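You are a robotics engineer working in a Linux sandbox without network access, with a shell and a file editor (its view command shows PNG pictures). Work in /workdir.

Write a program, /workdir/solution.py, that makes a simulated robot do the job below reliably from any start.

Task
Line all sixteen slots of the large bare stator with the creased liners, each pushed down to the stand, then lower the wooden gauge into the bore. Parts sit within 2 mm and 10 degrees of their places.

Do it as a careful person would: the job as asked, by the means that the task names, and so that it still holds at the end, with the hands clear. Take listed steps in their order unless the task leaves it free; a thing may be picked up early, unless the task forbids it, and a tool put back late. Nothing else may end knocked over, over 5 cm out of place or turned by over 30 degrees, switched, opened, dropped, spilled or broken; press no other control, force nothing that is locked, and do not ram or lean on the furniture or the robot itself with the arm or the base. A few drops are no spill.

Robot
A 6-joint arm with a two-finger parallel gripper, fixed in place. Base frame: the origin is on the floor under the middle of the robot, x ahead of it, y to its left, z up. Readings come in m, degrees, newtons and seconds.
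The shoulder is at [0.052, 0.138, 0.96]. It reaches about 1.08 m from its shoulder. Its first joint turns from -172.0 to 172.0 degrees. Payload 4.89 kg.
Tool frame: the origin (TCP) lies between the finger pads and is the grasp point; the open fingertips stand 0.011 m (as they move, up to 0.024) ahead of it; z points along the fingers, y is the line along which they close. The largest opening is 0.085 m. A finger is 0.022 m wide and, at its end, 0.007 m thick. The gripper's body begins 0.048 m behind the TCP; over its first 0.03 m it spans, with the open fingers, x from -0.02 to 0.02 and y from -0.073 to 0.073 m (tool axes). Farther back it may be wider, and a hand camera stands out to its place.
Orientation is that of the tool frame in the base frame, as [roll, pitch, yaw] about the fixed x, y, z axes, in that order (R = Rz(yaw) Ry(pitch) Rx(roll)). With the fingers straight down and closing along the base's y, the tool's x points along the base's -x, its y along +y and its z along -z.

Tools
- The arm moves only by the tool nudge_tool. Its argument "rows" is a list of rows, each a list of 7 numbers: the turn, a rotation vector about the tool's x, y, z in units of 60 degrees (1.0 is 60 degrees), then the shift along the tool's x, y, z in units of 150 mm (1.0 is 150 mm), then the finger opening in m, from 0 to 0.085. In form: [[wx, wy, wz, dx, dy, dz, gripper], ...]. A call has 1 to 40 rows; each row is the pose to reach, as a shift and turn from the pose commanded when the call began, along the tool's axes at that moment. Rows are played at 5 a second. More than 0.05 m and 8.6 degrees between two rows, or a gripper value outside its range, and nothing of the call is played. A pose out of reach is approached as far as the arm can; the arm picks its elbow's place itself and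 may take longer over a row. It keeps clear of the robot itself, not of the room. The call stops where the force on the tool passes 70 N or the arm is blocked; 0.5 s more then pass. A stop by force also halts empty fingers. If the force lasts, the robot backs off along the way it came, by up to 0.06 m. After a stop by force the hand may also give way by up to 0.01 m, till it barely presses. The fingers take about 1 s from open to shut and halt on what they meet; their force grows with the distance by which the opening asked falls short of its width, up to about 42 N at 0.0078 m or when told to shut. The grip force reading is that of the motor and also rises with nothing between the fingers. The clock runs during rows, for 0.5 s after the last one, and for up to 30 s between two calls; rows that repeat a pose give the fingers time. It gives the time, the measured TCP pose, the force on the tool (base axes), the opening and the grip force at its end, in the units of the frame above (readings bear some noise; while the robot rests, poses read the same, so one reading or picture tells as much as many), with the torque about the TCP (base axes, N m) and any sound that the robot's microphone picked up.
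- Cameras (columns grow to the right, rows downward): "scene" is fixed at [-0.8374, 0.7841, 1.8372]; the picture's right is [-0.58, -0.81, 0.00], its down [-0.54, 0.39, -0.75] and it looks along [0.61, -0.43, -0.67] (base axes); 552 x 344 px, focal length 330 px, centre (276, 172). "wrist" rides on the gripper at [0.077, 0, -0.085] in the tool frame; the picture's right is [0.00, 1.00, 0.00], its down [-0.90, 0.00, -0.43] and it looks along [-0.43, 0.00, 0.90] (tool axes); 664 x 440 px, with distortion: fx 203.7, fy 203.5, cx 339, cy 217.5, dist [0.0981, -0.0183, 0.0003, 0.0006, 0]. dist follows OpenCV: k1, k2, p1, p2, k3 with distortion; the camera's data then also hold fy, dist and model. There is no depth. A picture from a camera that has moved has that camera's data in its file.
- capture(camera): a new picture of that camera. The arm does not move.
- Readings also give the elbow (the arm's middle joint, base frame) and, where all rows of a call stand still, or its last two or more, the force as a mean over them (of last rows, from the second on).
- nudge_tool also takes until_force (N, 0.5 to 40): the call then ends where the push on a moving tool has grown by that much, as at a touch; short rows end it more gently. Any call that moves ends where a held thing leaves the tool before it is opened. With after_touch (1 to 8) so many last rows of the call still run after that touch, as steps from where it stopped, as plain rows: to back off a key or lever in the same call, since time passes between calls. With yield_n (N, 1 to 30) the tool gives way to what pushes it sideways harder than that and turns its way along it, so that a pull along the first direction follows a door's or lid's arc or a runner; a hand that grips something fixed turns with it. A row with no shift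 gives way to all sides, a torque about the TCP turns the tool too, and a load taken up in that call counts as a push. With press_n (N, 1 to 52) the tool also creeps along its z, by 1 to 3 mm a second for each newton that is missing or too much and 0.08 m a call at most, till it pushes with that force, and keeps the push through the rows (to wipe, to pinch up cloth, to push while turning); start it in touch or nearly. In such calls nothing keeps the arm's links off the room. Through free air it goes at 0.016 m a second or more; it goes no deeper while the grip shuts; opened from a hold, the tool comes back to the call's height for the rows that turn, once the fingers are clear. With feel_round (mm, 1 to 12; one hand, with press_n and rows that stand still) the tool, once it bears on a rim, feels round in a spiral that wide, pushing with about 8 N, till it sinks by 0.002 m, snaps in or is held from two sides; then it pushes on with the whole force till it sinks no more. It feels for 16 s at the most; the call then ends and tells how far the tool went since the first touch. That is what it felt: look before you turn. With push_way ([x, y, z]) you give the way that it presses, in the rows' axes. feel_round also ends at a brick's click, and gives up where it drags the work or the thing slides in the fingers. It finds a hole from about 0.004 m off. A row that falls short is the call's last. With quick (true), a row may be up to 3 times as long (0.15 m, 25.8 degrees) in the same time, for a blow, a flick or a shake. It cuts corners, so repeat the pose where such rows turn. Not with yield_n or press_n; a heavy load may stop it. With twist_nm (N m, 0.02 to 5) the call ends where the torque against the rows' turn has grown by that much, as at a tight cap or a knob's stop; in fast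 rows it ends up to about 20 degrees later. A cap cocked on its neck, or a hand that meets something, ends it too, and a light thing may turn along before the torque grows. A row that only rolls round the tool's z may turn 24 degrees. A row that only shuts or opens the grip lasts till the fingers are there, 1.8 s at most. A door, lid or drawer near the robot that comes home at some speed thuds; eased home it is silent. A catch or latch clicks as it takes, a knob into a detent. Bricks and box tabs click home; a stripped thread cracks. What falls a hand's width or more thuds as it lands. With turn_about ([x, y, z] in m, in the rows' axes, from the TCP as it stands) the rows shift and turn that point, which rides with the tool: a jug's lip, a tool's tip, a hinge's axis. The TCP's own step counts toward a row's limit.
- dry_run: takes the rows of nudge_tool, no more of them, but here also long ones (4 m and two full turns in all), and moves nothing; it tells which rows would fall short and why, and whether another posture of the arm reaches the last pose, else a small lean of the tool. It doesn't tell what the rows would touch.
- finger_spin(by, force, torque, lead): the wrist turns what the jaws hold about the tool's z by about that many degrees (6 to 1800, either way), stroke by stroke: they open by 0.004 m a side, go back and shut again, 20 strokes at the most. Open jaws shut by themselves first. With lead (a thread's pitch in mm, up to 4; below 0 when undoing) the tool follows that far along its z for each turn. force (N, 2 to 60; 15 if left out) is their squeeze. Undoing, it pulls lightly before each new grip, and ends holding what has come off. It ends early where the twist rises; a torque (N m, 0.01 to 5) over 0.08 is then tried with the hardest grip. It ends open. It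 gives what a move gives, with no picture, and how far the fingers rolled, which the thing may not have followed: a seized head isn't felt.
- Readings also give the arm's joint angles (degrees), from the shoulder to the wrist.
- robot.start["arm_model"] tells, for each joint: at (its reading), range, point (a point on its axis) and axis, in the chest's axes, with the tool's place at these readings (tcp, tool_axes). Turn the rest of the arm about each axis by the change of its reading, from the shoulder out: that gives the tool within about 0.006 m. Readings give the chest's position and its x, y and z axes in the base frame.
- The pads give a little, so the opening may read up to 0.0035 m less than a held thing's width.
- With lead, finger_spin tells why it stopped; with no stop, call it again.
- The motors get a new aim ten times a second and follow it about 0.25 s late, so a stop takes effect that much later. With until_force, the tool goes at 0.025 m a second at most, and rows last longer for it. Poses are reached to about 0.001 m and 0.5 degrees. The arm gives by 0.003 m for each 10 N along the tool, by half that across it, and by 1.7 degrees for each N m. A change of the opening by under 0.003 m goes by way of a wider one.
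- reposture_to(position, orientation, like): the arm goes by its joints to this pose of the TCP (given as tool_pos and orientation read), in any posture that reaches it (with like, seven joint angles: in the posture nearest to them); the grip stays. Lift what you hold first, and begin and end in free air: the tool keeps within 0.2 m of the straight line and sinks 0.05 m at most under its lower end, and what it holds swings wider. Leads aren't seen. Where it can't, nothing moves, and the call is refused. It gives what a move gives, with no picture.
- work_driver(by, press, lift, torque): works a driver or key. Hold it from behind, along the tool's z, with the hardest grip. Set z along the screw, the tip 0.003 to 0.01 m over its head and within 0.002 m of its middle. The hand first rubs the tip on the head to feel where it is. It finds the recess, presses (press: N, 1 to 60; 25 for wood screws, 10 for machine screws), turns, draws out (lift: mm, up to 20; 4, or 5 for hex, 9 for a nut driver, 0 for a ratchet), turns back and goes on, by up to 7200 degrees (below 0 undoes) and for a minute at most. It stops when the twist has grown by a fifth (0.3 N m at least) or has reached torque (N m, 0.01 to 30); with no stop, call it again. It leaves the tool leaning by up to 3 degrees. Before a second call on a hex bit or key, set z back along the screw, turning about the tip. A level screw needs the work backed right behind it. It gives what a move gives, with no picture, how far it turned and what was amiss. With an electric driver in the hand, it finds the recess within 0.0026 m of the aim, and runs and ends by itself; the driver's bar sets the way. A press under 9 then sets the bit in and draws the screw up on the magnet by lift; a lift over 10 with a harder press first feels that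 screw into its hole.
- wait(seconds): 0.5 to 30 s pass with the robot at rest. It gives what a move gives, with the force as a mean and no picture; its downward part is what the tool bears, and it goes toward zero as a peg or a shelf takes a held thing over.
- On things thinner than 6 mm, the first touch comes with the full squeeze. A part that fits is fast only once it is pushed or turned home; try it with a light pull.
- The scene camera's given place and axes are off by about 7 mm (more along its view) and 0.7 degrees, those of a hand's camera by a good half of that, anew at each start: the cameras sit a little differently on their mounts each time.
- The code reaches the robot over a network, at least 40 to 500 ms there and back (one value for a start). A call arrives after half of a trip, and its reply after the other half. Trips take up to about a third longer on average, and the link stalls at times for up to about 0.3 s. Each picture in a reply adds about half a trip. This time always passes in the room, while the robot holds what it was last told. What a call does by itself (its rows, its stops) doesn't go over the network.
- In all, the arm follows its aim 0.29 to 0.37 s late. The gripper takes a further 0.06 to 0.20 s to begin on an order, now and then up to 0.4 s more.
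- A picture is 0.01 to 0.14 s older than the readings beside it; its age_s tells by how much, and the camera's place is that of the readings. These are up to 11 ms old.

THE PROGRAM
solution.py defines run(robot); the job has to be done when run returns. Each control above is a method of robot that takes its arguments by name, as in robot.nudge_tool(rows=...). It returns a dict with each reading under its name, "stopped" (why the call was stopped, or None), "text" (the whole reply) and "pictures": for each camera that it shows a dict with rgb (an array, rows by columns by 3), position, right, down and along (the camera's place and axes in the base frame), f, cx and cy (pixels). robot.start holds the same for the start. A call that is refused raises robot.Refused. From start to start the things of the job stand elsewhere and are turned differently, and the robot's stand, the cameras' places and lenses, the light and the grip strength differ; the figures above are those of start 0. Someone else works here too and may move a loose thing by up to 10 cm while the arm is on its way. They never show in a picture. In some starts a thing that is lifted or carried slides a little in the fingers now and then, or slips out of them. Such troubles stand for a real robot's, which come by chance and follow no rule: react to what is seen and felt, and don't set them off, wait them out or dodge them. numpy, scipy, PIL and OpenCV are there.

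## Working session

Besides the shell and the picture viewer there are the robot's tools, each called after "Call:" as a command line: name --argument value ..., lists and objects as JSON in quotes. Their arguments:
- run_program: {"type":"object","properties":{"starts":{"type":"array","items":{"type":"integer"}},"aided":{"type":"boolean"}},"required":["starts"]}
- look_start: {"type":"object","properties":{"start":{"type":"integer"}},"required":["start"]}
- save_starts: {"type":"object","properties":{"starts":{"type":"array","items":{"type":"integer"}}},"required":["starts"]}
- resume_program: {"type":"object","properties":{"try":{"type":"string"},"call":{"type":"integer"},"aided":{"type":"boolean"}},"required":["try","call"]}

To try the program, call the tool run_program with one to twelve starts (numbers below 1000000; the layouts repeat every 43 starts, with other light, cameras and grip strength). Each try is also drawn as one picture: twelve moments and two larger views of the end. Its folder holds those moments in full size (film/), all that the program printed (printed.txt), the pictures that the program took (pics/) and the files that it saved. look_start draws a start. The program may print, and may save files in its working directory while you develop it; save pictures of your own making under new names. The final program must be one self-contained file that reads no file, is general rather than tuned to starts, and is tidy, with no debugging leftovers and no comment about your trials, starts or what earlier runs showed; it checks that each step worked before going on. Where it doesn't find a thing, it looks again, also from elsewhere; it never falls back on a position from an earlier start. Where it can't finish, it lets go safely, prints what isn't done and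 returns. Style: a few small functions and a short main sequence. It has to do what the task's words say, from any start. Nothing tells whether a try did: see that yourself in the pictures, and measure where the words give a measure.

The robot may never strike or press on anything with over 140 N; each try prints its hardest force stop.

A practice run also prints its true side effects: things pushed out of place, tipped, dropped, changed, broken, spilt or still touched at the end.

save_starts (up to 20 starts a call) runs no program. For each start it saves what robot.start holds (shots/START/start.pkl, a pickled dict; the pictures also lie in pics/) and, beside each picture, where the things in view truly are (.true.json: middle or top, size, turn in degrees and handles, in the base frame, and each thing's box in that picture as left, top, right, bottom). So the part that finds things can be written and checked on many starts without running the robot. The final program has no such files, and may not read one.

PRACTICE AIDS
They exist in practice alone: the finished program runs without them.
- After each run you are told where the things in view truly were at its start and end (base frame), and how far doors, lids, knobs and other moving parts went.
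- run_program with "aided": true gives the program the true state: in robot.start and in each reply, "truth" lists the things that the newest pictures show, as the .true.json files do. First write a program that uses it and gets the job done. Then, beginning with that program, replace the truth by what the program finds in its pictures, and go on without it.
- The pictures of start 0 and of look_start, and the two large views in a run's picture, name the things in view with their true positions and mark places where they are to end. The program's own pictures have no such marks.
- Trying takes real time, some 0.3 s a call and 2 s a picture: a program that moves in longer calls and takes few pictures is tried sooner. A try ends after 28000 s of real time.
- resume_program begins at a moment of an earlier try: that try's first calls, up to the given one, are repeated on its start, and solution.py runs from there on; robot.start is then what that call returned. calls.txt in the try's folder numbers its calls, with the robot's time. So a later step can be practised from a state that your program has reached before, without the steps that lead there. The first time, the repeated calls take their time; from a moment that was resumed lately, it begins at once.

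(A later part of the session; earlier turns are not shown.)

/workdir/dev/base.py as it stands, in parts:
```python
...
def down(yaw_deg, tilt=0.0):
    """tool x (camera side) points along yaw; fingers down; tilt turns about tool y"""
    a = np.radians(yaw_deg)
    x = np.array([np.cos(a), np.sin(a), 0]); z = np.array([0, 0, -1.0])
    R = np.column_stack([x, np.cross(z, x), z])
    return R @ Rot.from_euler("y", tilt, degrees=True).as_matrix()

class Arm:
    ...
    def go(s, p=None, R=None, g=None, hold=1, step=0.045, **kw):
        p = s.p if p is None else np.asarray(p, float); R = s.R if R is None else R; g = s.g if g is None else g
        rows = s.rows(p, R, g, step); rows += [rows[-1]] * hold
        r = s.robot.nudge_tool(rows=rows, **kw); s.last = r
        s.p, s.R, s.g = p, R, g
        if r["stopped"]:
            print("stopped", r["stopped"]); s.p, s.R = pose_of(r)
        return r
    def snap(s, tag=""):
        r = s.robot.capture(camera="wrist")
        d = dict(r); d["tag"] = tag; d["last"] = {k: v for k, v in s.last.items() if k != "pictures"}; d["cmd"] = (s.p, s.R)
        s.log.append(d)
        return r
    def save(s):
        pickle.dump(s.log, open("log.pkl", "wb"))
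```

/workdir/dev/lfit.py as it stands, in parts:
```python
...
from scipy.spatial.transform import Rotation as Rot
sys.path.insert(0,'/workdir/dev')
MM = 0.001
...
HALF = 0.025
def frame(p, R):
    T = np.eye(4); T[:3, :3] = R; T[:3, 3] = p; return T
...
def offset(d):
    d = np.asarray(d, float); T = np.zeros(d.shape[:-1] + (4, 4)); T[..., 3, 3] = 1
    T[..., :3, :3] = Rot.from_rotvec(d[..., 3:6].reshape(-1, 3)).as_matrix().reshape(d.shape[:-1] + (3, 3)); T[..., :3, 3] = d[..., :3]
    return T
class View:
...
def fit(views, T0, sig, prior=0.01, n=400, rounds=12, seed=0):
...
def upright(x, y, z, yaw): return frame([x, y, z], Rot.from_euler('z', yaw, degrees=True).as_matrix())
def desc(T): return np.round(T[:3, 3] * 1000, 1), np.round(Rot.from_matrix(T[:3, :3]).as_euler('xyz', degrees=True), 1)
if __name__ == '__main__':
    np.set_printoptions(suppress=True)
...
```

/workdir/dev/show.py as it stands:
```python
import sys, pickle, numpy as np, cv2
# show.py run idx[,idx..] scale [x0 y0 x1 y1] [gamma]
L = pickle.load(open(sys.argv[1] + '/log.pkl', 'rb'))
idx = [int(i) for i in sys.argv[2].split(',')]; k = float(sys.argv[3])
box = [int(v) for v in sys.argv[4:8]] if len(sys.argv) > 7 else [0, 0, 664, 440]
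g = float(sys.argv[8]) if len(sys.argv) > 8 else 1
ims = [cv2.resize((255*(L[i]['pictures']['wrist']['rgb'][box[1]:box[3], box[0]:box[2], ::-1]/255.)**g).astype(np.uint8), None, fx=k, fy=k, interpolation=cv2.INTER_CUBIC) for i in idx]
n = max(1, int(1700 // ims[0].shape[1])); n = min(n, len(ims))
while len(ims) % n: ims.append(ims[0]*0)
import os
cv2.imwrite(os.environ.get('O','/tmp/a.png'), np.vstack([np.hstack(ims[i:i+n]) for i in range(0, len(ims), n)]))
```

View /tmp/a.png

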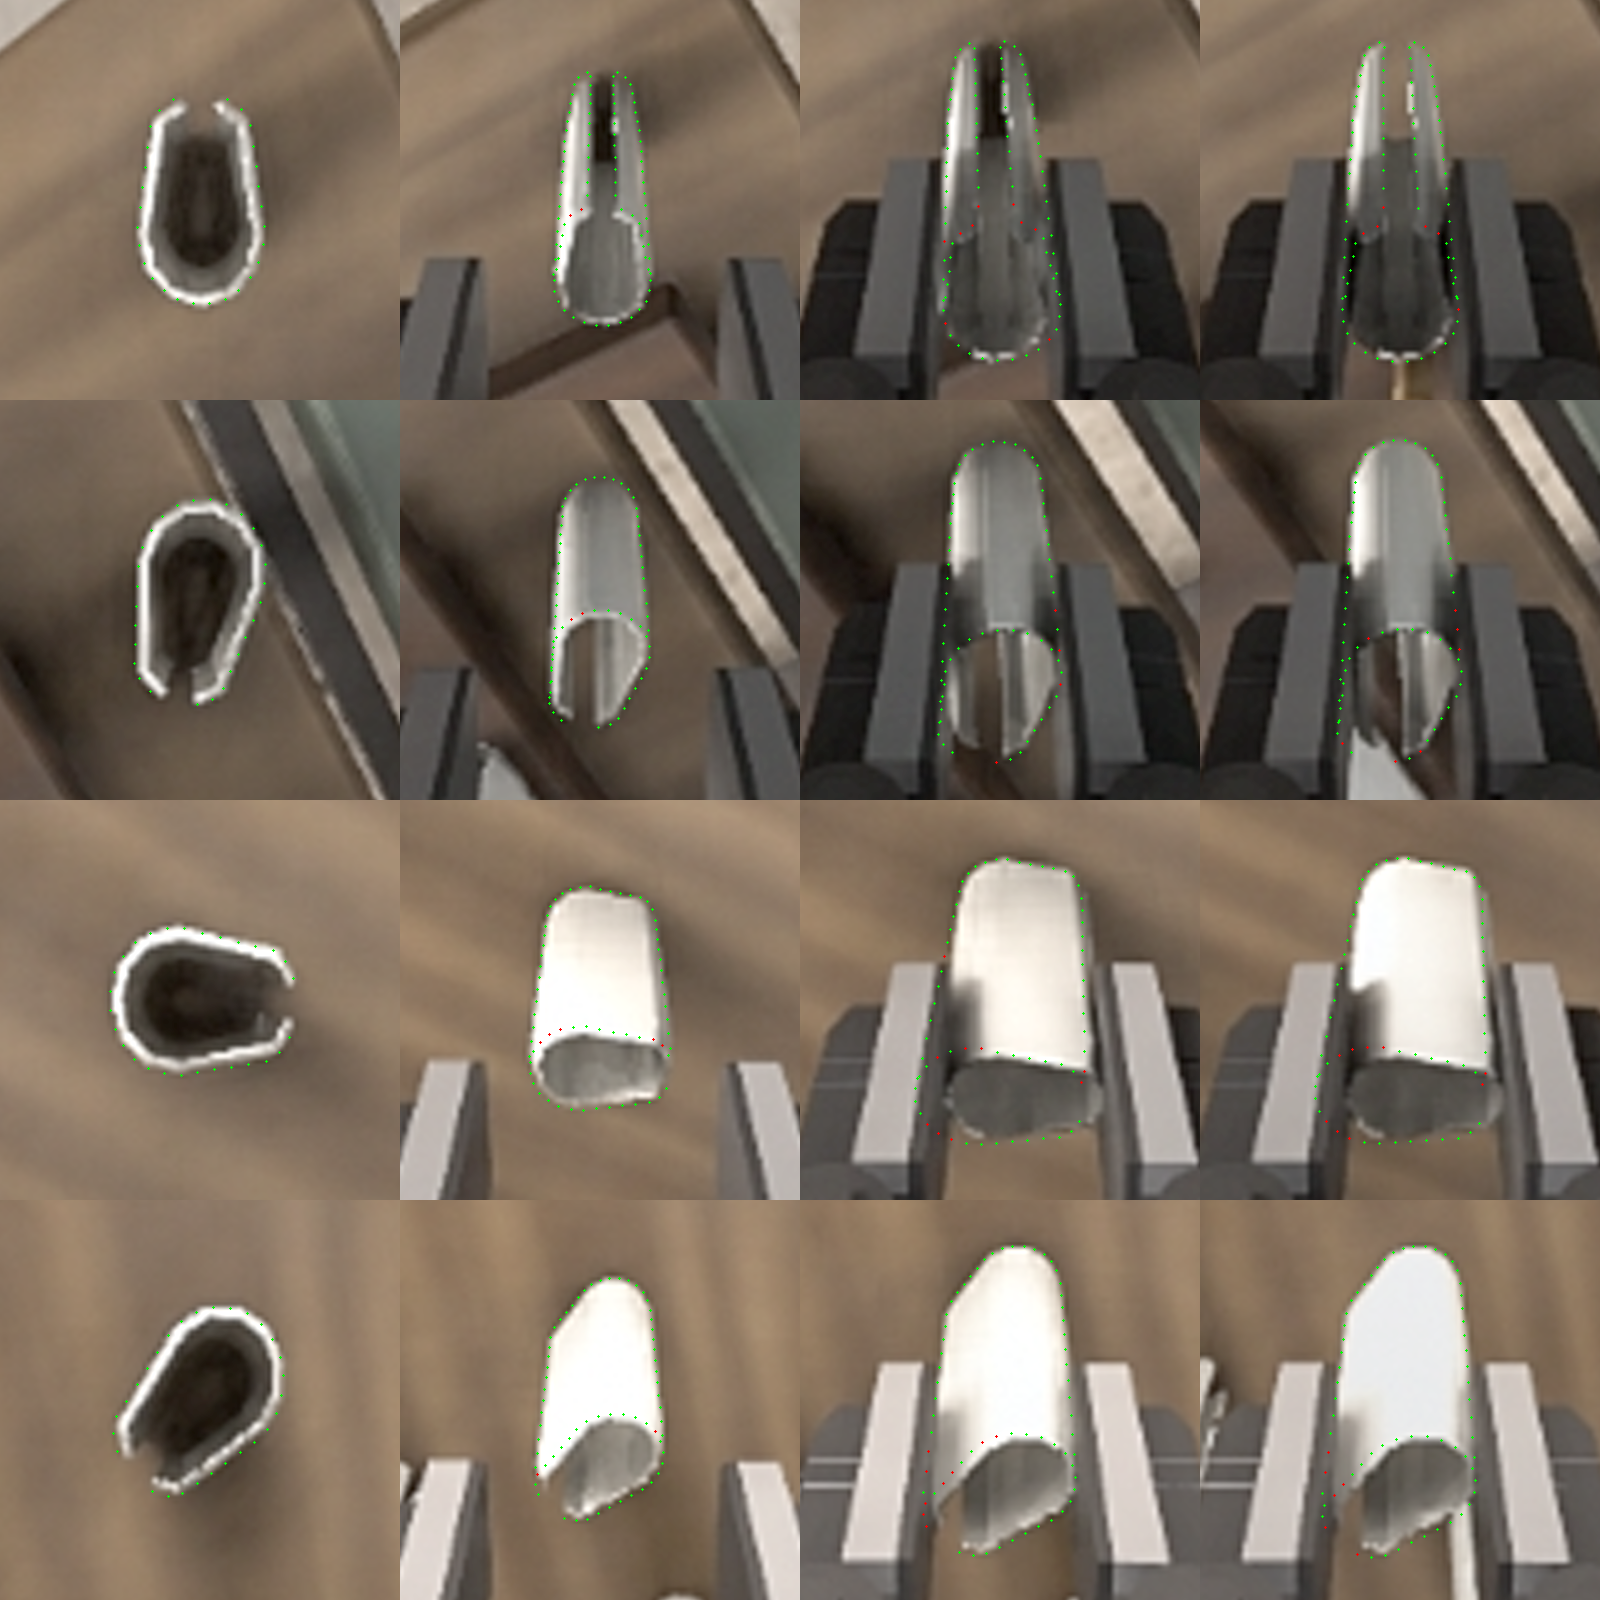

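```bash
cd /workdir; cat > dev/exp_head.py <<'EOF'

CAL = np.array(%s)
D = np.pi / 180
Z = np.array([0, 0, 1.0])
def tcp(a): return frame(*pose_of_(a.last))
def goT(a, T, **kw): return a.go(T[:3, 3], T[:3, :3], **kw)
def slot(k): 
    th = CAL[9] + k * np.pi / 8
    return upright(CAL[6] + 0.0565 * np.cos(th), CAL[7] + 0.0565 * np.sin(th), CAL[8], th / D)
def look(a, tag): return View(a.snap(tag)["pictures"]["wrist"], CAL[:6])
def truth(a, p):
    t = min(a.log[-1]["truth"], key=lambda t: np.linalg.norm(np.array(t["centre"]) - p)); return t["centre"], t["yaw"], t["tilt"]
def pick(a, x, y, yaw, turn, g=0.0, z=0.765):
    p = np.array([x, y, z]); R = down(yaw + turn)
    a.go([a.p[0], a.p[1], 0.92])
    a.go([x, y, 0.92], g=0.03)
    a.go(R=R)
    a.go(p + 0.08 * Z - 0.077 * R[:, 0]); v = look(a, "top")
    T, s, _ = fit([v], upright(x, y, z, yaw), [.002, .002, 0, 0, 0, 5 * D], 0.002)
    p = T[:3, 3]
    a.go(p + 0.08 * Z); a.go(p + 0.032 * Z, hold=2)
    H = np.linalg.inv(tcp(a)) @ T
    a.go(g=g, hold=6); a.go([a.p[0], a.p[1], 0.90])
    return H
def measure(a, H):
    P = tcp(a); T, s, m = fit([look(a, "hand")], P @ H, [.0008, .0008, .0002, 1 * D, 1 * D, 1.5 * D], 0.01)
    print("hand", (m[:3] * 1000).round(1), (m[3:] / D).round(1), round(s, 2))
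    return np.linalg.inv(P) @ T
def where(a, H, S):
    F = np.linalg.inv(S) @ tcp(a) @ H @ upright(0, 0, -HALF, 0)
    return "%%s %%s f=%%s" %% (*desc(F), (S[:3, :3].T @ a.last["contact_force"]).round(1))
def at(S, H, x=0, y=0, z=0, yaw=0, tilt=0):
    return S @ offset([x * MM, y * MM, z * MM, 0, 0, yaw * D]) @ offset([0, 0, 0, 0, tilt * D, 0]) @ upright(0, 0, HALF, 0) @ np.linalg.inv(H)
EOF
cat > dev/mk.py <<'EOF'
import sys, numpy as np
base=open('dev/base.py').read().replace('pose_of','pose_of_').replace('print("stopped", r["stopped"]); ','')
lf=open('dev/lfit.py').read().split("if __name__")[0].replace("sys.path.insert(0,'/workdir/dev')","")
head=open('dev/exp_head.py').read()%list(map(float,np.load('runs/008_start%s/cal.npy'%sys.argv[1])[:10]))
open('solution.py','w').write(base+lf+head+open(sys.argv[2]).read())
EOF
cat > /tmp/e.py <<'EOF'
def run(robot):
    np.set_printoptions(suppress=True)
    a = Arm(robot)
    H = pick(a, 0.478, -0.257, -108, 180)
    S = slot(14)
    goT(a, at(S, H, z=40)); goT(a, at(S, H, z=10)); H = measure(a, H)
    tests = [(0,0,0)] + [(x,0,0) for x in (-1.5,-1,-.5,.5,1,1.5)] + [(0,y,0) for y in (-1.5,-1,-.5,.5,1,1.5)] + [(0,0,w) for w in (-9,-6,-3,3,6,9)] + [(0,0,0)]
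    for x, y, w in tests:
        goT(a, at(S, H, x, y, 2, w), hold=1); b = where(a, H, S)
        r = goT(a, at(S, H, x, y, -5, w), step=0.001, until_force=4)
        print((x, y, w), b.split("f=")[0], "->", where(a, H, S), "STOP" if r["stopped"] else "in")
        goT(a, at(S, H, x, y, 2, w), hold=0)
    goT(a, at(S, H, z=10)); measure(a, H)
    a.save()
EOF
python3 dev/mk.py 32 /tmp/e.py
```

```text
(no output)
```

Call:
run_program --starts '[32]' --aided true

```text
start 32: the program ran to its end; ended at 132 s after 74 calls; force stops 0; side effects: ln liner7 is still touched; picture: runs/010_start32/film.png
truly, at the start (base frame, m): creased slot liner middle [0.647, -0.147, 0.765], turned 93.0 degrees; creased slot liner middle [0.588, -0.119, 0.765], turned -77.0 degrees; creased slot liner middle [0.476, -0.374, 0.765], turned 115.0 degrees; creased slot liner middle [0.689, -0.21, 0.765], turned -113.0 degrees; creased slot liner middle [0.656, -0.233, 0.779], turned -96.0 degrees; creased slot liner middle [0.426, -0.31, 0.765], turned 166.0 degrees; creased slot liner middle [0.429, -0.402, 0.765], turned 119.0 degrees; creased slot liner middle [0.478, -0.257, 0.765], turned -108.0 degrees; creased slot liner middle [0.349, -0.461, 0.779], turned -82.0 degrees; creased slot liner middle [0.449, -0.543, 0.779], turned 61.0 degrees; creased slot liner middle [0.482, -0.329, 0.765], turned -28.0 degrees; creased slot liner middle [0.304, -0.584, 0.765], turned 1.0 degrees; creased slot liner middle [0.343, -0.605, 0.765], turned -154.0 degrees; creased slot liner middle [0.234, -0.483, 0.765], turned -31.0 degrees; creased slot liner middle [0.288, -0.459, 0.779], turned 46.0 degrees; creased slot liner middle [0.414, -0.603, 0.746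], turned -30.0 degrees
truly, at the end (base frame, m): creased slot liner middle [0.647, -0.147, 0.765], turned 93.0 degrees; creased slot liner middle [0.588, -0.119, 0.765], turned -77.0 degrees; creased slot liner middle [0.476, -0.374, 0.765], turned 115.0 degrees; creased slot liner middle [0.689, -0.21, 0.765], turned -113.0 degrees; creased slot liner middle [0.656, -0.233, 0.779], turned -96.0 degrees; creased slot liner middle [0.426, -0.31, 0.765], turned 166.0 degrees; creased slot liner middle [0.429, -0.402, 0.765], turned 119.0 degrees; creased slot liner middle [0.615, -0.481, 0.836], turned -45.0 degrees; creased slot liner middle [0.349, -0.461, 0.779], turned -82.0 degrees; creased slot liner middle [0.449, -0.543, 0.779], turned 61.0 degrees; creased slot liner middle [0.482, -0.329, 0.765], turned -28.0 degrees; creased slot liner middle [0.304, -0.584, 0.765], turned 1.0 degrees; creased slot liner middle [0.343, -0.605, 0.765], turned -154.0 degrees; creased slot liner middle [0.234, -0.483, 0.765], turned -31.0 degrees; creased slot liner middle [0.288, -0.459, 0.779], turned 46.0 degrees; creased slot liner middle [0.414, -0.603, 0.746], turned -30.0 degrees
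hand [-0.4 -0.4 -0.1] [-0.  -1.1  0.2] 0.65
(0, 0, 0) [0.3 0.5 2. ] [-0.1 -0.3  0.2]  -> [-0.3  0.1 -5.5] [-0.1 -0.2  0.2] f=[ 0.2 -0.4 -0.6] in
(-1.5, 0, 0) [-1.5 -0.1  1.8] [-0.1 -0.2  0.2]  -> [-0.5 -0.3 -4.1] [-0.1 -0.4  0.2] f=[ 1.6 -0.3  0.6] in
(-1, 0, 0) [-0.7 -0.3  2. ] [-0.1 -0.2  0.2]  -> [-0.7 -0.2 -5.1] [-0.  -0.3  0.2] f=[ 1.2 -0.5  0.1] in
(-0.5, 0, 0) [-1.   0.8  1.9] [-0.1 -0.2  0.2]  -> [-0.8 -0.3 -4.6] [-0.1 -0.3  0.2] f=[ 0.9 -0.9  0.7] in
(0.5, 0, 0) [-0.1 -0.1  2.2] [-0.1 -0.2  0.2]  -> [-0.3 -0.1 -4.8] [-0.1 -0.2  0.2] f=[ 0.3 -0.4  0.1] in
(1, 0, 0) [ 1.  -0.1  2.2] [-0.1 -0.2  0.2]  -> [ 0.4 -0.3 -4.3] [-0.1  0.   0.2] f=[-2.1 -0.4  1.4] in
(1.5, 0, 0) [ 1.7 -0.1  1.8] [-0.1 -0.2  0.2]  -> [ 0.8 -0.3 -4.6] [-0.1  0.   0.2] f=[-2.8 -0.   1.8] in
(0, -1.5, 0) [ 0.1 -1.2  2. ] [-0.1 -0.2  0.2]  -> [ 0.3 -0.6 -4. ] [ 0.2 -0.3  0.3] f=[1.5 3.5 1. ] in
(0, -1, 0) [-0.7 -1.5  2.1] [-0.1 -0.2  0.2]  -> [ 0.4 -0.6 -5.1] [-0.  -0.3  0.2] f=[1.1 1.5 0.1] in
(0, -0.5, 0) [ 0.2 -0.1  2.2] [-0.1 -0.2  0.2]  -> [ 0.3 -0.4 -5. ] [-0.1 -0.3  0.2] f=[0.8 0.1 0.7] in
(0, 0.5, 0) [ 0.2 -0.1  1.6] [-0.1 -0.2  0.2]  -> [ 0.4  0.1 -4.6] [-0.2 -0.3  0.2] f=[ 0.6 -1.3 -0.5] in
(0, 1, 0) [0.2 1.1 1.8] [-0.1 -0.2  0.2]  -> [ 0.1  0.6 -0.8] [-0.1 -0.2  0.2] f=[-0.2  0.4  1. ] STOP
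(0, 1.5, 0) [-0.2  2.   1.7] [-0.1  0.3 -0.3]  -> [-0.3  1.9  0.2] [-0.1  0.3 -0.3] f=[-0.1 -0.2  0.8] STOP
(0, 0, -9) [0.5 0.  1.3] [ 0.3 -0.2 -9. ]  -> [ 0.2 -0.6 -2.6] [ 0.3 -0.2 -8.9] f=[ 0.3 -0.6  0.5] STOP
(0, 0, -6) [ 0.  -0.1  1.9] [-0.2  0.3 -6. ]  -> [ 0.5 -0.3 -3.4] [-0.2  0.2 -6. ] f=[-0.3 -1.3  2.2] in
(0, 0, -3) [0.5 0.5 1.9] [-0.1  0.1 -2.9]  -> [ 0.6 -0.2 -4.6] [-0.3  0.1 -2.9] f=[-0.7 -1.6  1.3] in
(0, 0, 3) [ 0.3 -0.2  2.2] [-0.1  0.1  3.1]  -> [ 0.4 -0.4 -5.3] [-0.1  0.1  3.1] f=[ 0.2 -0.2  0.3] in
(0, 0, 6) [ 0.4 -0.1  2.2] [-0.1  0.1  6.1]  -> [ 0.4 -0.2 -4. ] [-0.2  0.1  6.1] f=[-1.8 -0.8  2.3] in
(0, 0, 9) [0.4 0.1 2. ] [-0.1  0.1  9. ]  -> [ 0.4 -0.1 -2.8] [-0.1 -0.2  8.8] f=[ 0.7 -0.1 -0.1] STOP
(0, 0, 0) [0.5 0.2 1.5] [-0.1 -0.1  0.2]  -> [ 0.1  0.  -4.9] [-0.1 -0.1  0.2] f=[ 0.6 -0.1  0.4] in
hand [-0.1  0.3 -0. ] [ 0.2 -0.5  0.7] 0.68
```

```bash
cd /workdir; cat > /tmp/e.py <<'EOF'
def run(robot):
    np.set_printoptions(suppress=True)
    a = Arm(robot)
    for (x, y, yaw), turn, k, depth in [((0.478, -0.257, -108), 180, 14, 22), ((0.426, -0.31, 166), 90, 13, 8), ((0.482, -0.329, -28), 45, 15, 22)]:
        H = pick(a, x, y, yaw, turn)
        S = slot(k)
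        goT(a, at(S, H, z=40)); goT(a, at(S, H, z=15)); H = measure(a, H)
        goT(a, at(S, H, z=2), hold=1)
        for z in range(-4, -depth - 1, -4):
            r = goT(a, at(S, H, z=z), step=0.001, until_force=6)
            print(z, where(a, H, S), "STOP" if r["stopped"] else "in")
        r = a.go(g=0.027, hold=6); print(r["text"].split("chest axes")[1][50:])
        look(a, "released"); print(truth(a, S[:3, 3]))
        a.go(a.p + 0.04 * Z); look(a, "up"); print(truth(a, S[:3, 3]))
        a.go(S[:3, 3] + 0.08 * Z, g=0.0, hold=5)
        r = a.go(S[:3, 3] + 0.025 * Z, step=0.003, until_force=6); print("push", r["tool_pos"], r["contact_force"], r["stopped"] is not None)
        for j in range(3):
            r = a.go(a.p - 0.0015 * Z); print("push", r["tool_pos"], r["contact_force"])
        a.go(a.p + 0.03 * Z); look(a, "up"); print(truth(a, S[:3, 3]))
    a.go(a.p + 0.05 * Z, g=0.085)
    a.go(np.r_[CAL[6:8], 0.85], down(135), hold=3); look(a, "end")
    a.go(np.r_[CAL[6:8], 0.85] - 0.077 * a.R[:, 0], down(135), hold=3); look(a, "end")
    a.save()
EOF
python3 dev/mk.py 32 /tmp/e.py
```

```text
(no output)
```

Call:
run_program --starts '[32]' --aided true

```text
start 32: the program ran to its end; ended at 170 s after 89 calls; force stops 0; side effects: none; picture: runs/011_start32/film.png
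truly, at the start (base frame, m): creased slot liner middle [0.647, -0.147, 0.765], turned 93.0 degrees; creased slot liner middle [0.588, -0.119, 0.765], turned -77.0 degrees; creased slot liner middle [0.476, -0.374, 0.765], turned 115.0 degrees; creased slot liner middle [0.689, -0.21, 0.765], turned -113.0 degrees; creased slot liner middle [0.656, -0.233, 0.779], turned -96.0 degrees; creased slot liner middle [0.426, -0.31, 0.765], turned 166.0 degrees; creased slot liner middle [0.429, -0.402, 0.765], turned 119.0 degrees; creased slot liner middle [0.478, -0.257, 0.765], turned -108.0 degrees; creased slot liner middle [0.349, -0.461, 0.779], turned -82.0 degrees; creased slot liner middle [0.449, -0.543, 0.779], turned 61.0 degrees; creased slot liner middle [0.482, -0.329, 0.765], turned -28.0 degrees; creased slot liner middle [0.304, -0.584, 0.765], turned 1.0 degrees; creased slot liner middle [0.343, -0.605, 0.765], turned -154.0 degrees; creased slot liner middle [0.234, -0.483, 0.765], turned -31.0 degrees; creased slot liner middle [0.288, -0.459, 0.779], turned 46.0 degrees; creased slot liner middle [0.414, -0.603, 0.746], turned -30.0 degrees
truly, at the end (base frame, m): creased slot liner middle [0.647, -0.147, 0.765], turned 93.0 degrees; creased slot liner middle [0.588, -0.119, 0.765], turned -77.0 degrees; creased slot liner middle [0.475, -0.374, 0.765], turned 114.0 degrees; creased slot liner middle [0.689, -0.21, 0.765], turned -113.0 degrees; creased slot liner middle [0.634, -0.25, 0.76], turned -43.0 degrees; creased slot liner middle [0.497, -0.339, 0.746], turned 149.0 degrees; creased slot liner middle [0.429, -0.402, 0.765], turned 119.0 degrees; creased slot liner middle [0.615, -0.48, 0.785], turned -46.0 degrees; creased slot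 liner middle [0.349, -0.461, 0.779], turned -82.0 degrees; creased slot liner middle [0.449, -0.543, 0.779], turned 61.0 degrees; creased slot liner middle [0.478, -0.327, 0.765], turned -28.0 degrees; creased slot liner middle [0.304, -0.584, 0.765], turned 1.0 degrees; creased slot liner middle [0.343, -0.605, 0.765], turned -154.0 degrees; creased slot liner middle [0.234, -0.483, 0.765], turned -31.0 degrees; creased slot liner middle [0.288, -0.459, 0.779], turned 46.0 degrees; creased slot liner middle [0.414, -0.603, 0.746], turned -30.0 degrees
hand [-0.2 -0.1 -0. ] [-0.  -1.   0.2] 0.66
-4 [-0.2  0.1 -4.2] [-0.1 -0.2  0.1] f=[ 0.3 -0.7 -0.2] in
-8 [ 0.   0.  -8.4] [-0.1 -0.2  0.1] f=[-0.4  0.4 -0.1] in
-12 [  0.1  -0.2 -11.4] [-0.1 -0.2  0.1] f=[0.1 0.1 0.2] in
-16 [ -0.1   0.  -16.5] [-0.1 -0.1  0.1] f=[-0.3 -0.1 -0.2] in
-20 [ -0.   -0.3 -19.6] [-0.1 -0.1  0.1] f=[ 0.3  0.7 -0.8] in
0]]
([0.615, -0.48, 0.785], -46.0, 0)
([0.615, -0.48, 0.785], -46.0, 0)
push [0.615, -0.481, 0.8341] [0.2, 0.0, 0.4] True
push [0.6146, -0.4807, 0.834] [1.3, -0.4, 3.3]
push [0.6149, -0.481, 0.8339] [0.7, 0.2, 5.6]
push [0.615, -0.4806, 0.8339] [-0.4, -0.7, 7.5]
([0.615, -0.48, 0.785], -46.0, 0)
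hand [-0.1 -1.2  0.1] [ 0.7  0.2 -0.4] 0.55
-4 [-150.1  -55.9   -3.4] [ -0.1   0.1 -82.2] f=[ 0.3  0.2 -0.7] in
-8 [-150.1  -55.8   -6.7] [ -0.1   0.1 -82.2] f=[-0.3 -0.4  0.5] in
0]]
([0.615, -0.48, 0.785], -46.0, 0)
([0.615, -0.48, 0.785], -46.0, 0)
push [0.4877, -0.3756, 0.8275] [-0.1, 0.2, 0.6] False
push [0.4876, -0.3758, 0.8255] [-0.1, -0.5, -0.3]
push [0.4877, -0.3757, 0.8247] [0.2, -0.6, -0.4]
push [0.4878, -0.3754, 0.8225] [-0.1, 0.3, -0.6]
([0.615, -0.48, 0.785], -46.0, 0)
hand [-0.1 -0.4  0. ] [ 0.2 -0.   0.2] 0.13
-4 [ 0.6  0.3 -3.9] [ 0.2 -0.4  0.1] f=[ 0.4  0.4 -0.3] in
-8 [ 0.7 -0.1 -7.9] [ 0.2 -0.4  0.1] f=[0.3 0.4 0.2] in
-12 [  0.8   0.2 -12.1] [ 0.2 -0.4  0.1] f=[ 0.  -0.5 -0.2] in
-16 [  1.   -0.1 -15.8] [ 0.2 -0.4  0.1] f=[ 0.5 -0.6  0.1] in
-20 [  0.6   0.4 -20. ] [ 0.2 -0.4  0.1] f=[-0.6 -0.1  0. ] in
0]]
([0.615, -0.48, 0.785], -46.0, 0)
([0.615, -0.48, 0.785], -46.0, 0)
push [0.6282, -0.4623, 0.8276] [0.1, -0.5, -0.4] False
push [0.6282, -0.4623, 0.8256] [0.5, 0.3, 0.0]
push [0.6282, -0.4623, 0.8251] [-1.1, 0.6, 2.3]
push [0.6282, -0.4623, 0.8251] [-1.1, 0.9, 5.0]
([0.615, -0.48, 0.785], -46.0, 0)
```

```bash
cd /workdir; python3 - <<'EOF'
import pickle
L=pickle.load(open('runs/011_start32/log.pkl','rb'))
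for i,l in enumerate(L): print(i,l['tag'],l['last']['tool_pos'],l['last']['orientation'],l['last']['joint angles'],l['last']['gripper_width'],[x for x in l['last']['text'].split('\n') if 'reach' in x or 'sound' in x])
EOF
O=/tmp/b.png python3 dev/show.py runs/011_start32 3,4,6,16 1.27 0 0 664 440 0.8
```

```text
0 top [0.4539, -0.3303, 0.8462] [-179.8, -0.2, 71.9] [-55.1, 16.6, 0.0, 118.7, 135.0, 90.0, 53.1] 0.03 []
1 hand [0.6153, -0.48, 0.8725] [-180.0, 0.1, 134.4] [-51.4, 39.4, 0.0, 77.0, 116.5, 90.0, -5.8] 0.0137 []
2 released [0.6159, -0.4802, 0.8383] [-179.9, -0.8, 134.4] [-51.3, 42.1, 0.0, 77.4, 118.7, 90.2, -5.7] 0.0266 []
3 up [0.6153, -0.4809, 0.8771] [-179.9, -0.8, 134.4] [-51.3, 39.6, 0.0, 75.6, 114.4, 90.2, -5.7] 0.0266 []
4 up [0.6149, -0.48, 0.8594] [-179.9, -0.8, 134.4] [-51.3, 40.6, 0.0, 76.7, 116.5, 90.2, -5.7] 0.0 []
5 top [0.4459, -0.2341, 0.8456] [179.9, 0.0, -104.1] [-48.5, 9.4, 0.0, 128.6, 137.9, 90.1, -124.3] 0.03 []
6 hand [0.4864, -0.3742, 0.875] [180.0, 0.3, -59.6] [-54.9, 19.8, 0.0, 108.3, 127.8, 90.0, -175.3] 0.0196 []
7 released [0.4881, -0.3756, 0.8524] [179.8, 0.8, -59.1] [-54.8, 22.3, 0.0, 108.7, 130.2, 90.1, -175.7] 0.0269 []
8 up [0.4881, -0.3756, 0.8924] [179.8, 0.8, -59.1] [-54.8, 18.8, 0.0, 106.5, 124.6, 90.1, -175.7] 0.0263 []
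9 up [0.4877, -0.3754, 0.8528] [179.8, 0.8, -59.6] [-54.9, 22.2, 0.0, 108.8, 130.3, 90.1, -175.2] 0.0001 []
10 top [0.5997, -0.1687, 0.8466] [-180.0, 0.3, -64.8] [-31.2, 22.2, 0.0, 110.2, 132.2, 89.8, -146.4] 0.0301 []
11 hand [0.773, -0.3517, 0.8772] [-179.8, -0.1, -58.3] [-36.0, 47.3, 0.0, 61.9, 109.4, 89.8, -157.7] 0.0 []
12 released [0.773, -0.3515, 0.8421] [-179.8, -0.1, -58.3] [-36.0, 49.3, 0.0, 63.8, 113.3, 89.8, -157.7] 0.0268 []
13 up [0.7735, -0.3516, 0.8827] [-179.8, -0.2, -58.3] [-36.0, 47.1, 0.0, 61.5, 108.8, 89.8, -157.7] 0.0268 []
14 up [0.6274, -0.4625, 0.8516] [-179.8, -0.1, -58.3] [-49.8, 40.5, 0.0, 78.5, 119.1, 89.8, -171.5] 0.0 []
15 end [0.5754, -0.4407, 0.8511] [-180.0, 0.4, 135.1] [-51.9, 34.1, 0.0, 90.0, 124.5, 90.0, -7.0] 0.0851 []
16 end [0.6299, -0.495, 0.8511] [-180.0, 0.4, 135.1] [-51.2, 43.2, 0.0, 73.6, 117.3, 90.0, -6.3] 0.0851 []
```

View /tmp/b.png

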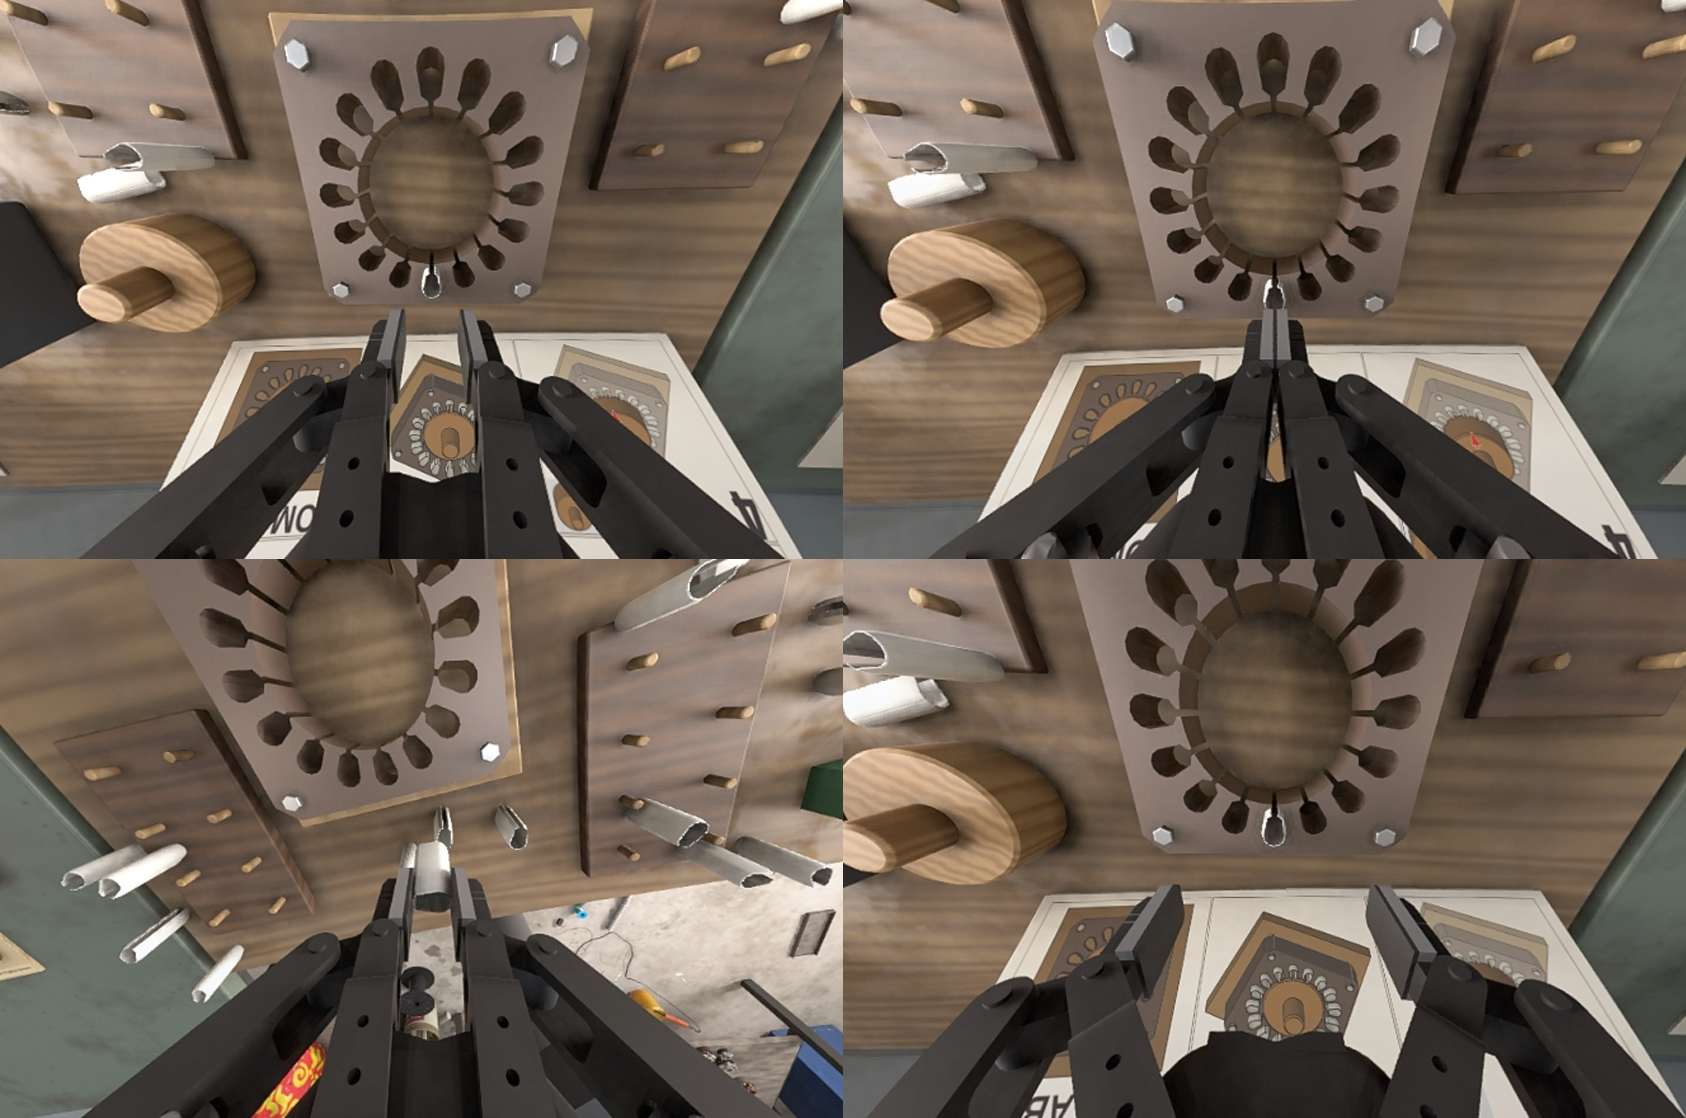

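```bash
cd /workdir; ls; ls dev runs; cat dev/base.py dev/kin.py dev/ring.py
```

```text
dev
pics
runs
shots
solution.py
start0
dev:
base.py
calib0.py
exp_head.py
kin.py
lfit.py
mk.py
ring.py
show.py
topview.py
tri.py

runs:
002_start1
005_start0
006_start26
007_start20
007_start27
007_start32
008_start20
008_start27
008_start32
009_start32
010_start32
011_start32
import numpy as np, cv2, pickle, time
from scipy.spatial.transform import Rotation as Rot

def pose_of(r):
    return np.array(r["tool_pos"], float), Rot.from_euler("xyz", r["orientation"], degrees=True).as_matrix()

def down(yaw_deg, tilt=0.0):
    """tool x (camera side) points along yaw; fingers down; tilt turns about tool y"""
    a = np.radians(yaw_deg)
    x = np.array([np.cos(a), np.sin(a), 0]); z = np.array([0, 0, -1.0])
    R = np.column_stack([x, np.cross(z, x), z])
    return R @ Rot.from_euler("y", tilt, degrees=True).as_matrix()

class Arm:
    def __init__(s, robot):
        s.robot = robot; s.last = robot.start
        s.p, s.R = pose_of(robot.start); s.g = 0.085; s.log = []
    def rows(s, p, R, g, step=0.045, turn=8.0):
        d = s.R.T @ (np.asarray(p) - s.p); w = Rot.from_matrix(s.R.T @ R).as_rotvec(degrees=True)
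        n = int(max(1, np.ceil(np.linalg.norm(d) / step), np.ceil(np.linalg.norm(w) / turn)))
        return [list(w * k / n / 60) + list(d * k / n / 0.15) + [g] for k in range(1, n + 1)]
    def go(s, p=None, R=None, g=None, hold=1, step=0.045, **kw):
        p = s.p if p is None else np.asarray(p, float); R = s.R if R is None else R; g = s.g if g is None else g
        rows = s.rows(p, R, g, step); rows += [rows[-1]] * hold
        r = s.robot.nudge_tool(rows=rows, **kw); s.last = r
        s.p, s.R, s.g = p, R, g
        if r["stopped"]:
            print("stopped", r["stopped"]); s.p, s.R = pose_of(r)
        return r
    def snap(s, tag=""):
        r = s.robot.capture(camera="wrist")
        d = dict(r); d["tag"] = tag; d["last"] = {k: v for k, v in s.last.items() if k != "pictures"}; d["cmd"] = (s.p, s.R)
        s.log.append(d)
        return r
    def save(s):
        pickle.dump(s.log, open("log.pkl", "wb"))
import numpy as np, pickle
from scipy.spatial.transform import Rotation as Rot
# UR-type analytic IK, elbow up, wrist as in the start posture
def ik(p, R):
    base = np.array([0.06, 0, 0.96])
    w = np.asarray(p) - 0.242 * R[:, 2] - base
    r = np.hypot(w[0], w[1])
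    q1 = np.arctan2(w[1], w[0]) - np.arcsin(0.134 / r)
    e = np.array([np.cos(q1), np.sin(q1), 0]); n = np.array([-np.sin(q1), np.cos(q1), 0])
    u = np.cross(R[:, 2], n); u /= np.linalg.norm(u)
    c = w - 0.1 * u
    x, z = c @ e, c[2]
    d = np.hypot(x, z)
    q6 = np.degrees(np.arccos(R[:, 2] @ n))
    y = np.cross(R[:, 2], -u)
    q7 = np.degrees(np.arctan2(R[:, 0] @ y, R[:, 0] @ -u))
    return np.degrees(q1), d, q6, q7
if __name__ == "__main__":
    for s in range(0, 6):
        st = pickle.load(open('/workdir/shots/%d/start.pkl' % s, 'rb'))
        R = Rot.from_euler('xyz', st['orientation'], degrees=True).as_matrix()
        print(ik(st['tool_pos'], R), st['joint angles'], st['arm_model']['point'][0], st['arm_model']['range'])
    for p, o, j in [([0.4415, 0.6547, 1.002], [179.9, -25.3, -130.1], [49.6, 67.6, 0.0, 1.1, 43.5, 90.1, -0.3]), ([0.4209, 0.6344, 1.0215], [-180.0, 20.3, -130.1], [49.8, 23.8, 0.0, 86.4, 130.5, 90.0, -0.1])]:
        print(ik(p, Rot.from_euler('xyz', o, degrees=True).as_matrix()), j)
import sys, pickle, json, numpy as np, cv2, time
from scipy.signal import fftconvolve
def proj(c, P):
    d = np.asarray(P) - c['position']
    z = np.maximum(d @ c['along'], 1e-3); x = d @ c['right'] / z; y = d @ c['down'] / z
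    if 'dist' in c:
        k1, k2, p1, p2, k3 = c['dist']; r2 = np.minimum(x*x+y*y, 4.0); g = 1+k1*r2+k2*r2*r2
        x, y = x*g+2*p1*x*y+p2*(r2+2*x*x), y*g+p1*(r2+2*y*y)+2*p2*x*y
    return np.stack([c['f']*x+c['cx'], c.get('fy', c['f'])*y+c['cy']], -1)
def ring(c, z, mid=(0.1,0), half=1.0, res=0.003):
    ax = np.arange(-half, half, res)
    X, Y = np.meshgrid(mid[0]+ax, mid[1]+ax)
    uv = proj(c, np.stack([X, Y, X*0+z], -1)).astype(np.float32)
    g = np.log(cv2.cvtColor(c['rgb'], cv2.COLOR_RGB2GRAY).astype(np.float32)+10)
    im = cv2.remap(g, uv[...,0], uv[...,1], cv2.INTER_CUBIC, borderValue=4)
    k = np.arange(-25, 26)*res; x, y = np.meshgrid(k, k)
    w = np.exp(-0.5*((np.hypot(x,y)-0.059)/0.005)**2); w /= w.sum()
    hp = im - cv2.GaussianBlur(im, (0,0), 0.008/res)
    h = fftconvolve(hp, w*np.exp(16j*np.arctan2(y,x)), 'same')
    e = fftconvolve(hp*hp, w, 'same')
    s = np.abs(h)/np.sqrt(e+1e-3)
    out=[]
    for _ in range(2):
        i = np.unravel_index(np.argmax(s), s.shape)
        out.append((round(float(s[i]),2), round(float(X[i]),3), round(float(Y[i]),3), z, round(float(np.degrees(np.angle(-h[i])/16)),1)))
        s[np.hypot(X-X[i], Y-Y[i])<0.1]=0
    return out
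if __name__=='__main__':
    for s in range(45):
        st = pickle.load(open('/workdir/shots/%d/start.pkl' % s, 'rb'))
        a=ring(st['pictures']['scene'],0.80); b=ring(st['pictures']['wrist'],0.80)
        print(s, a[0], a[1][0], b[0], 'r=%.3f'%np.hypot(a[0][1]-0.06,a[0][2]))
```

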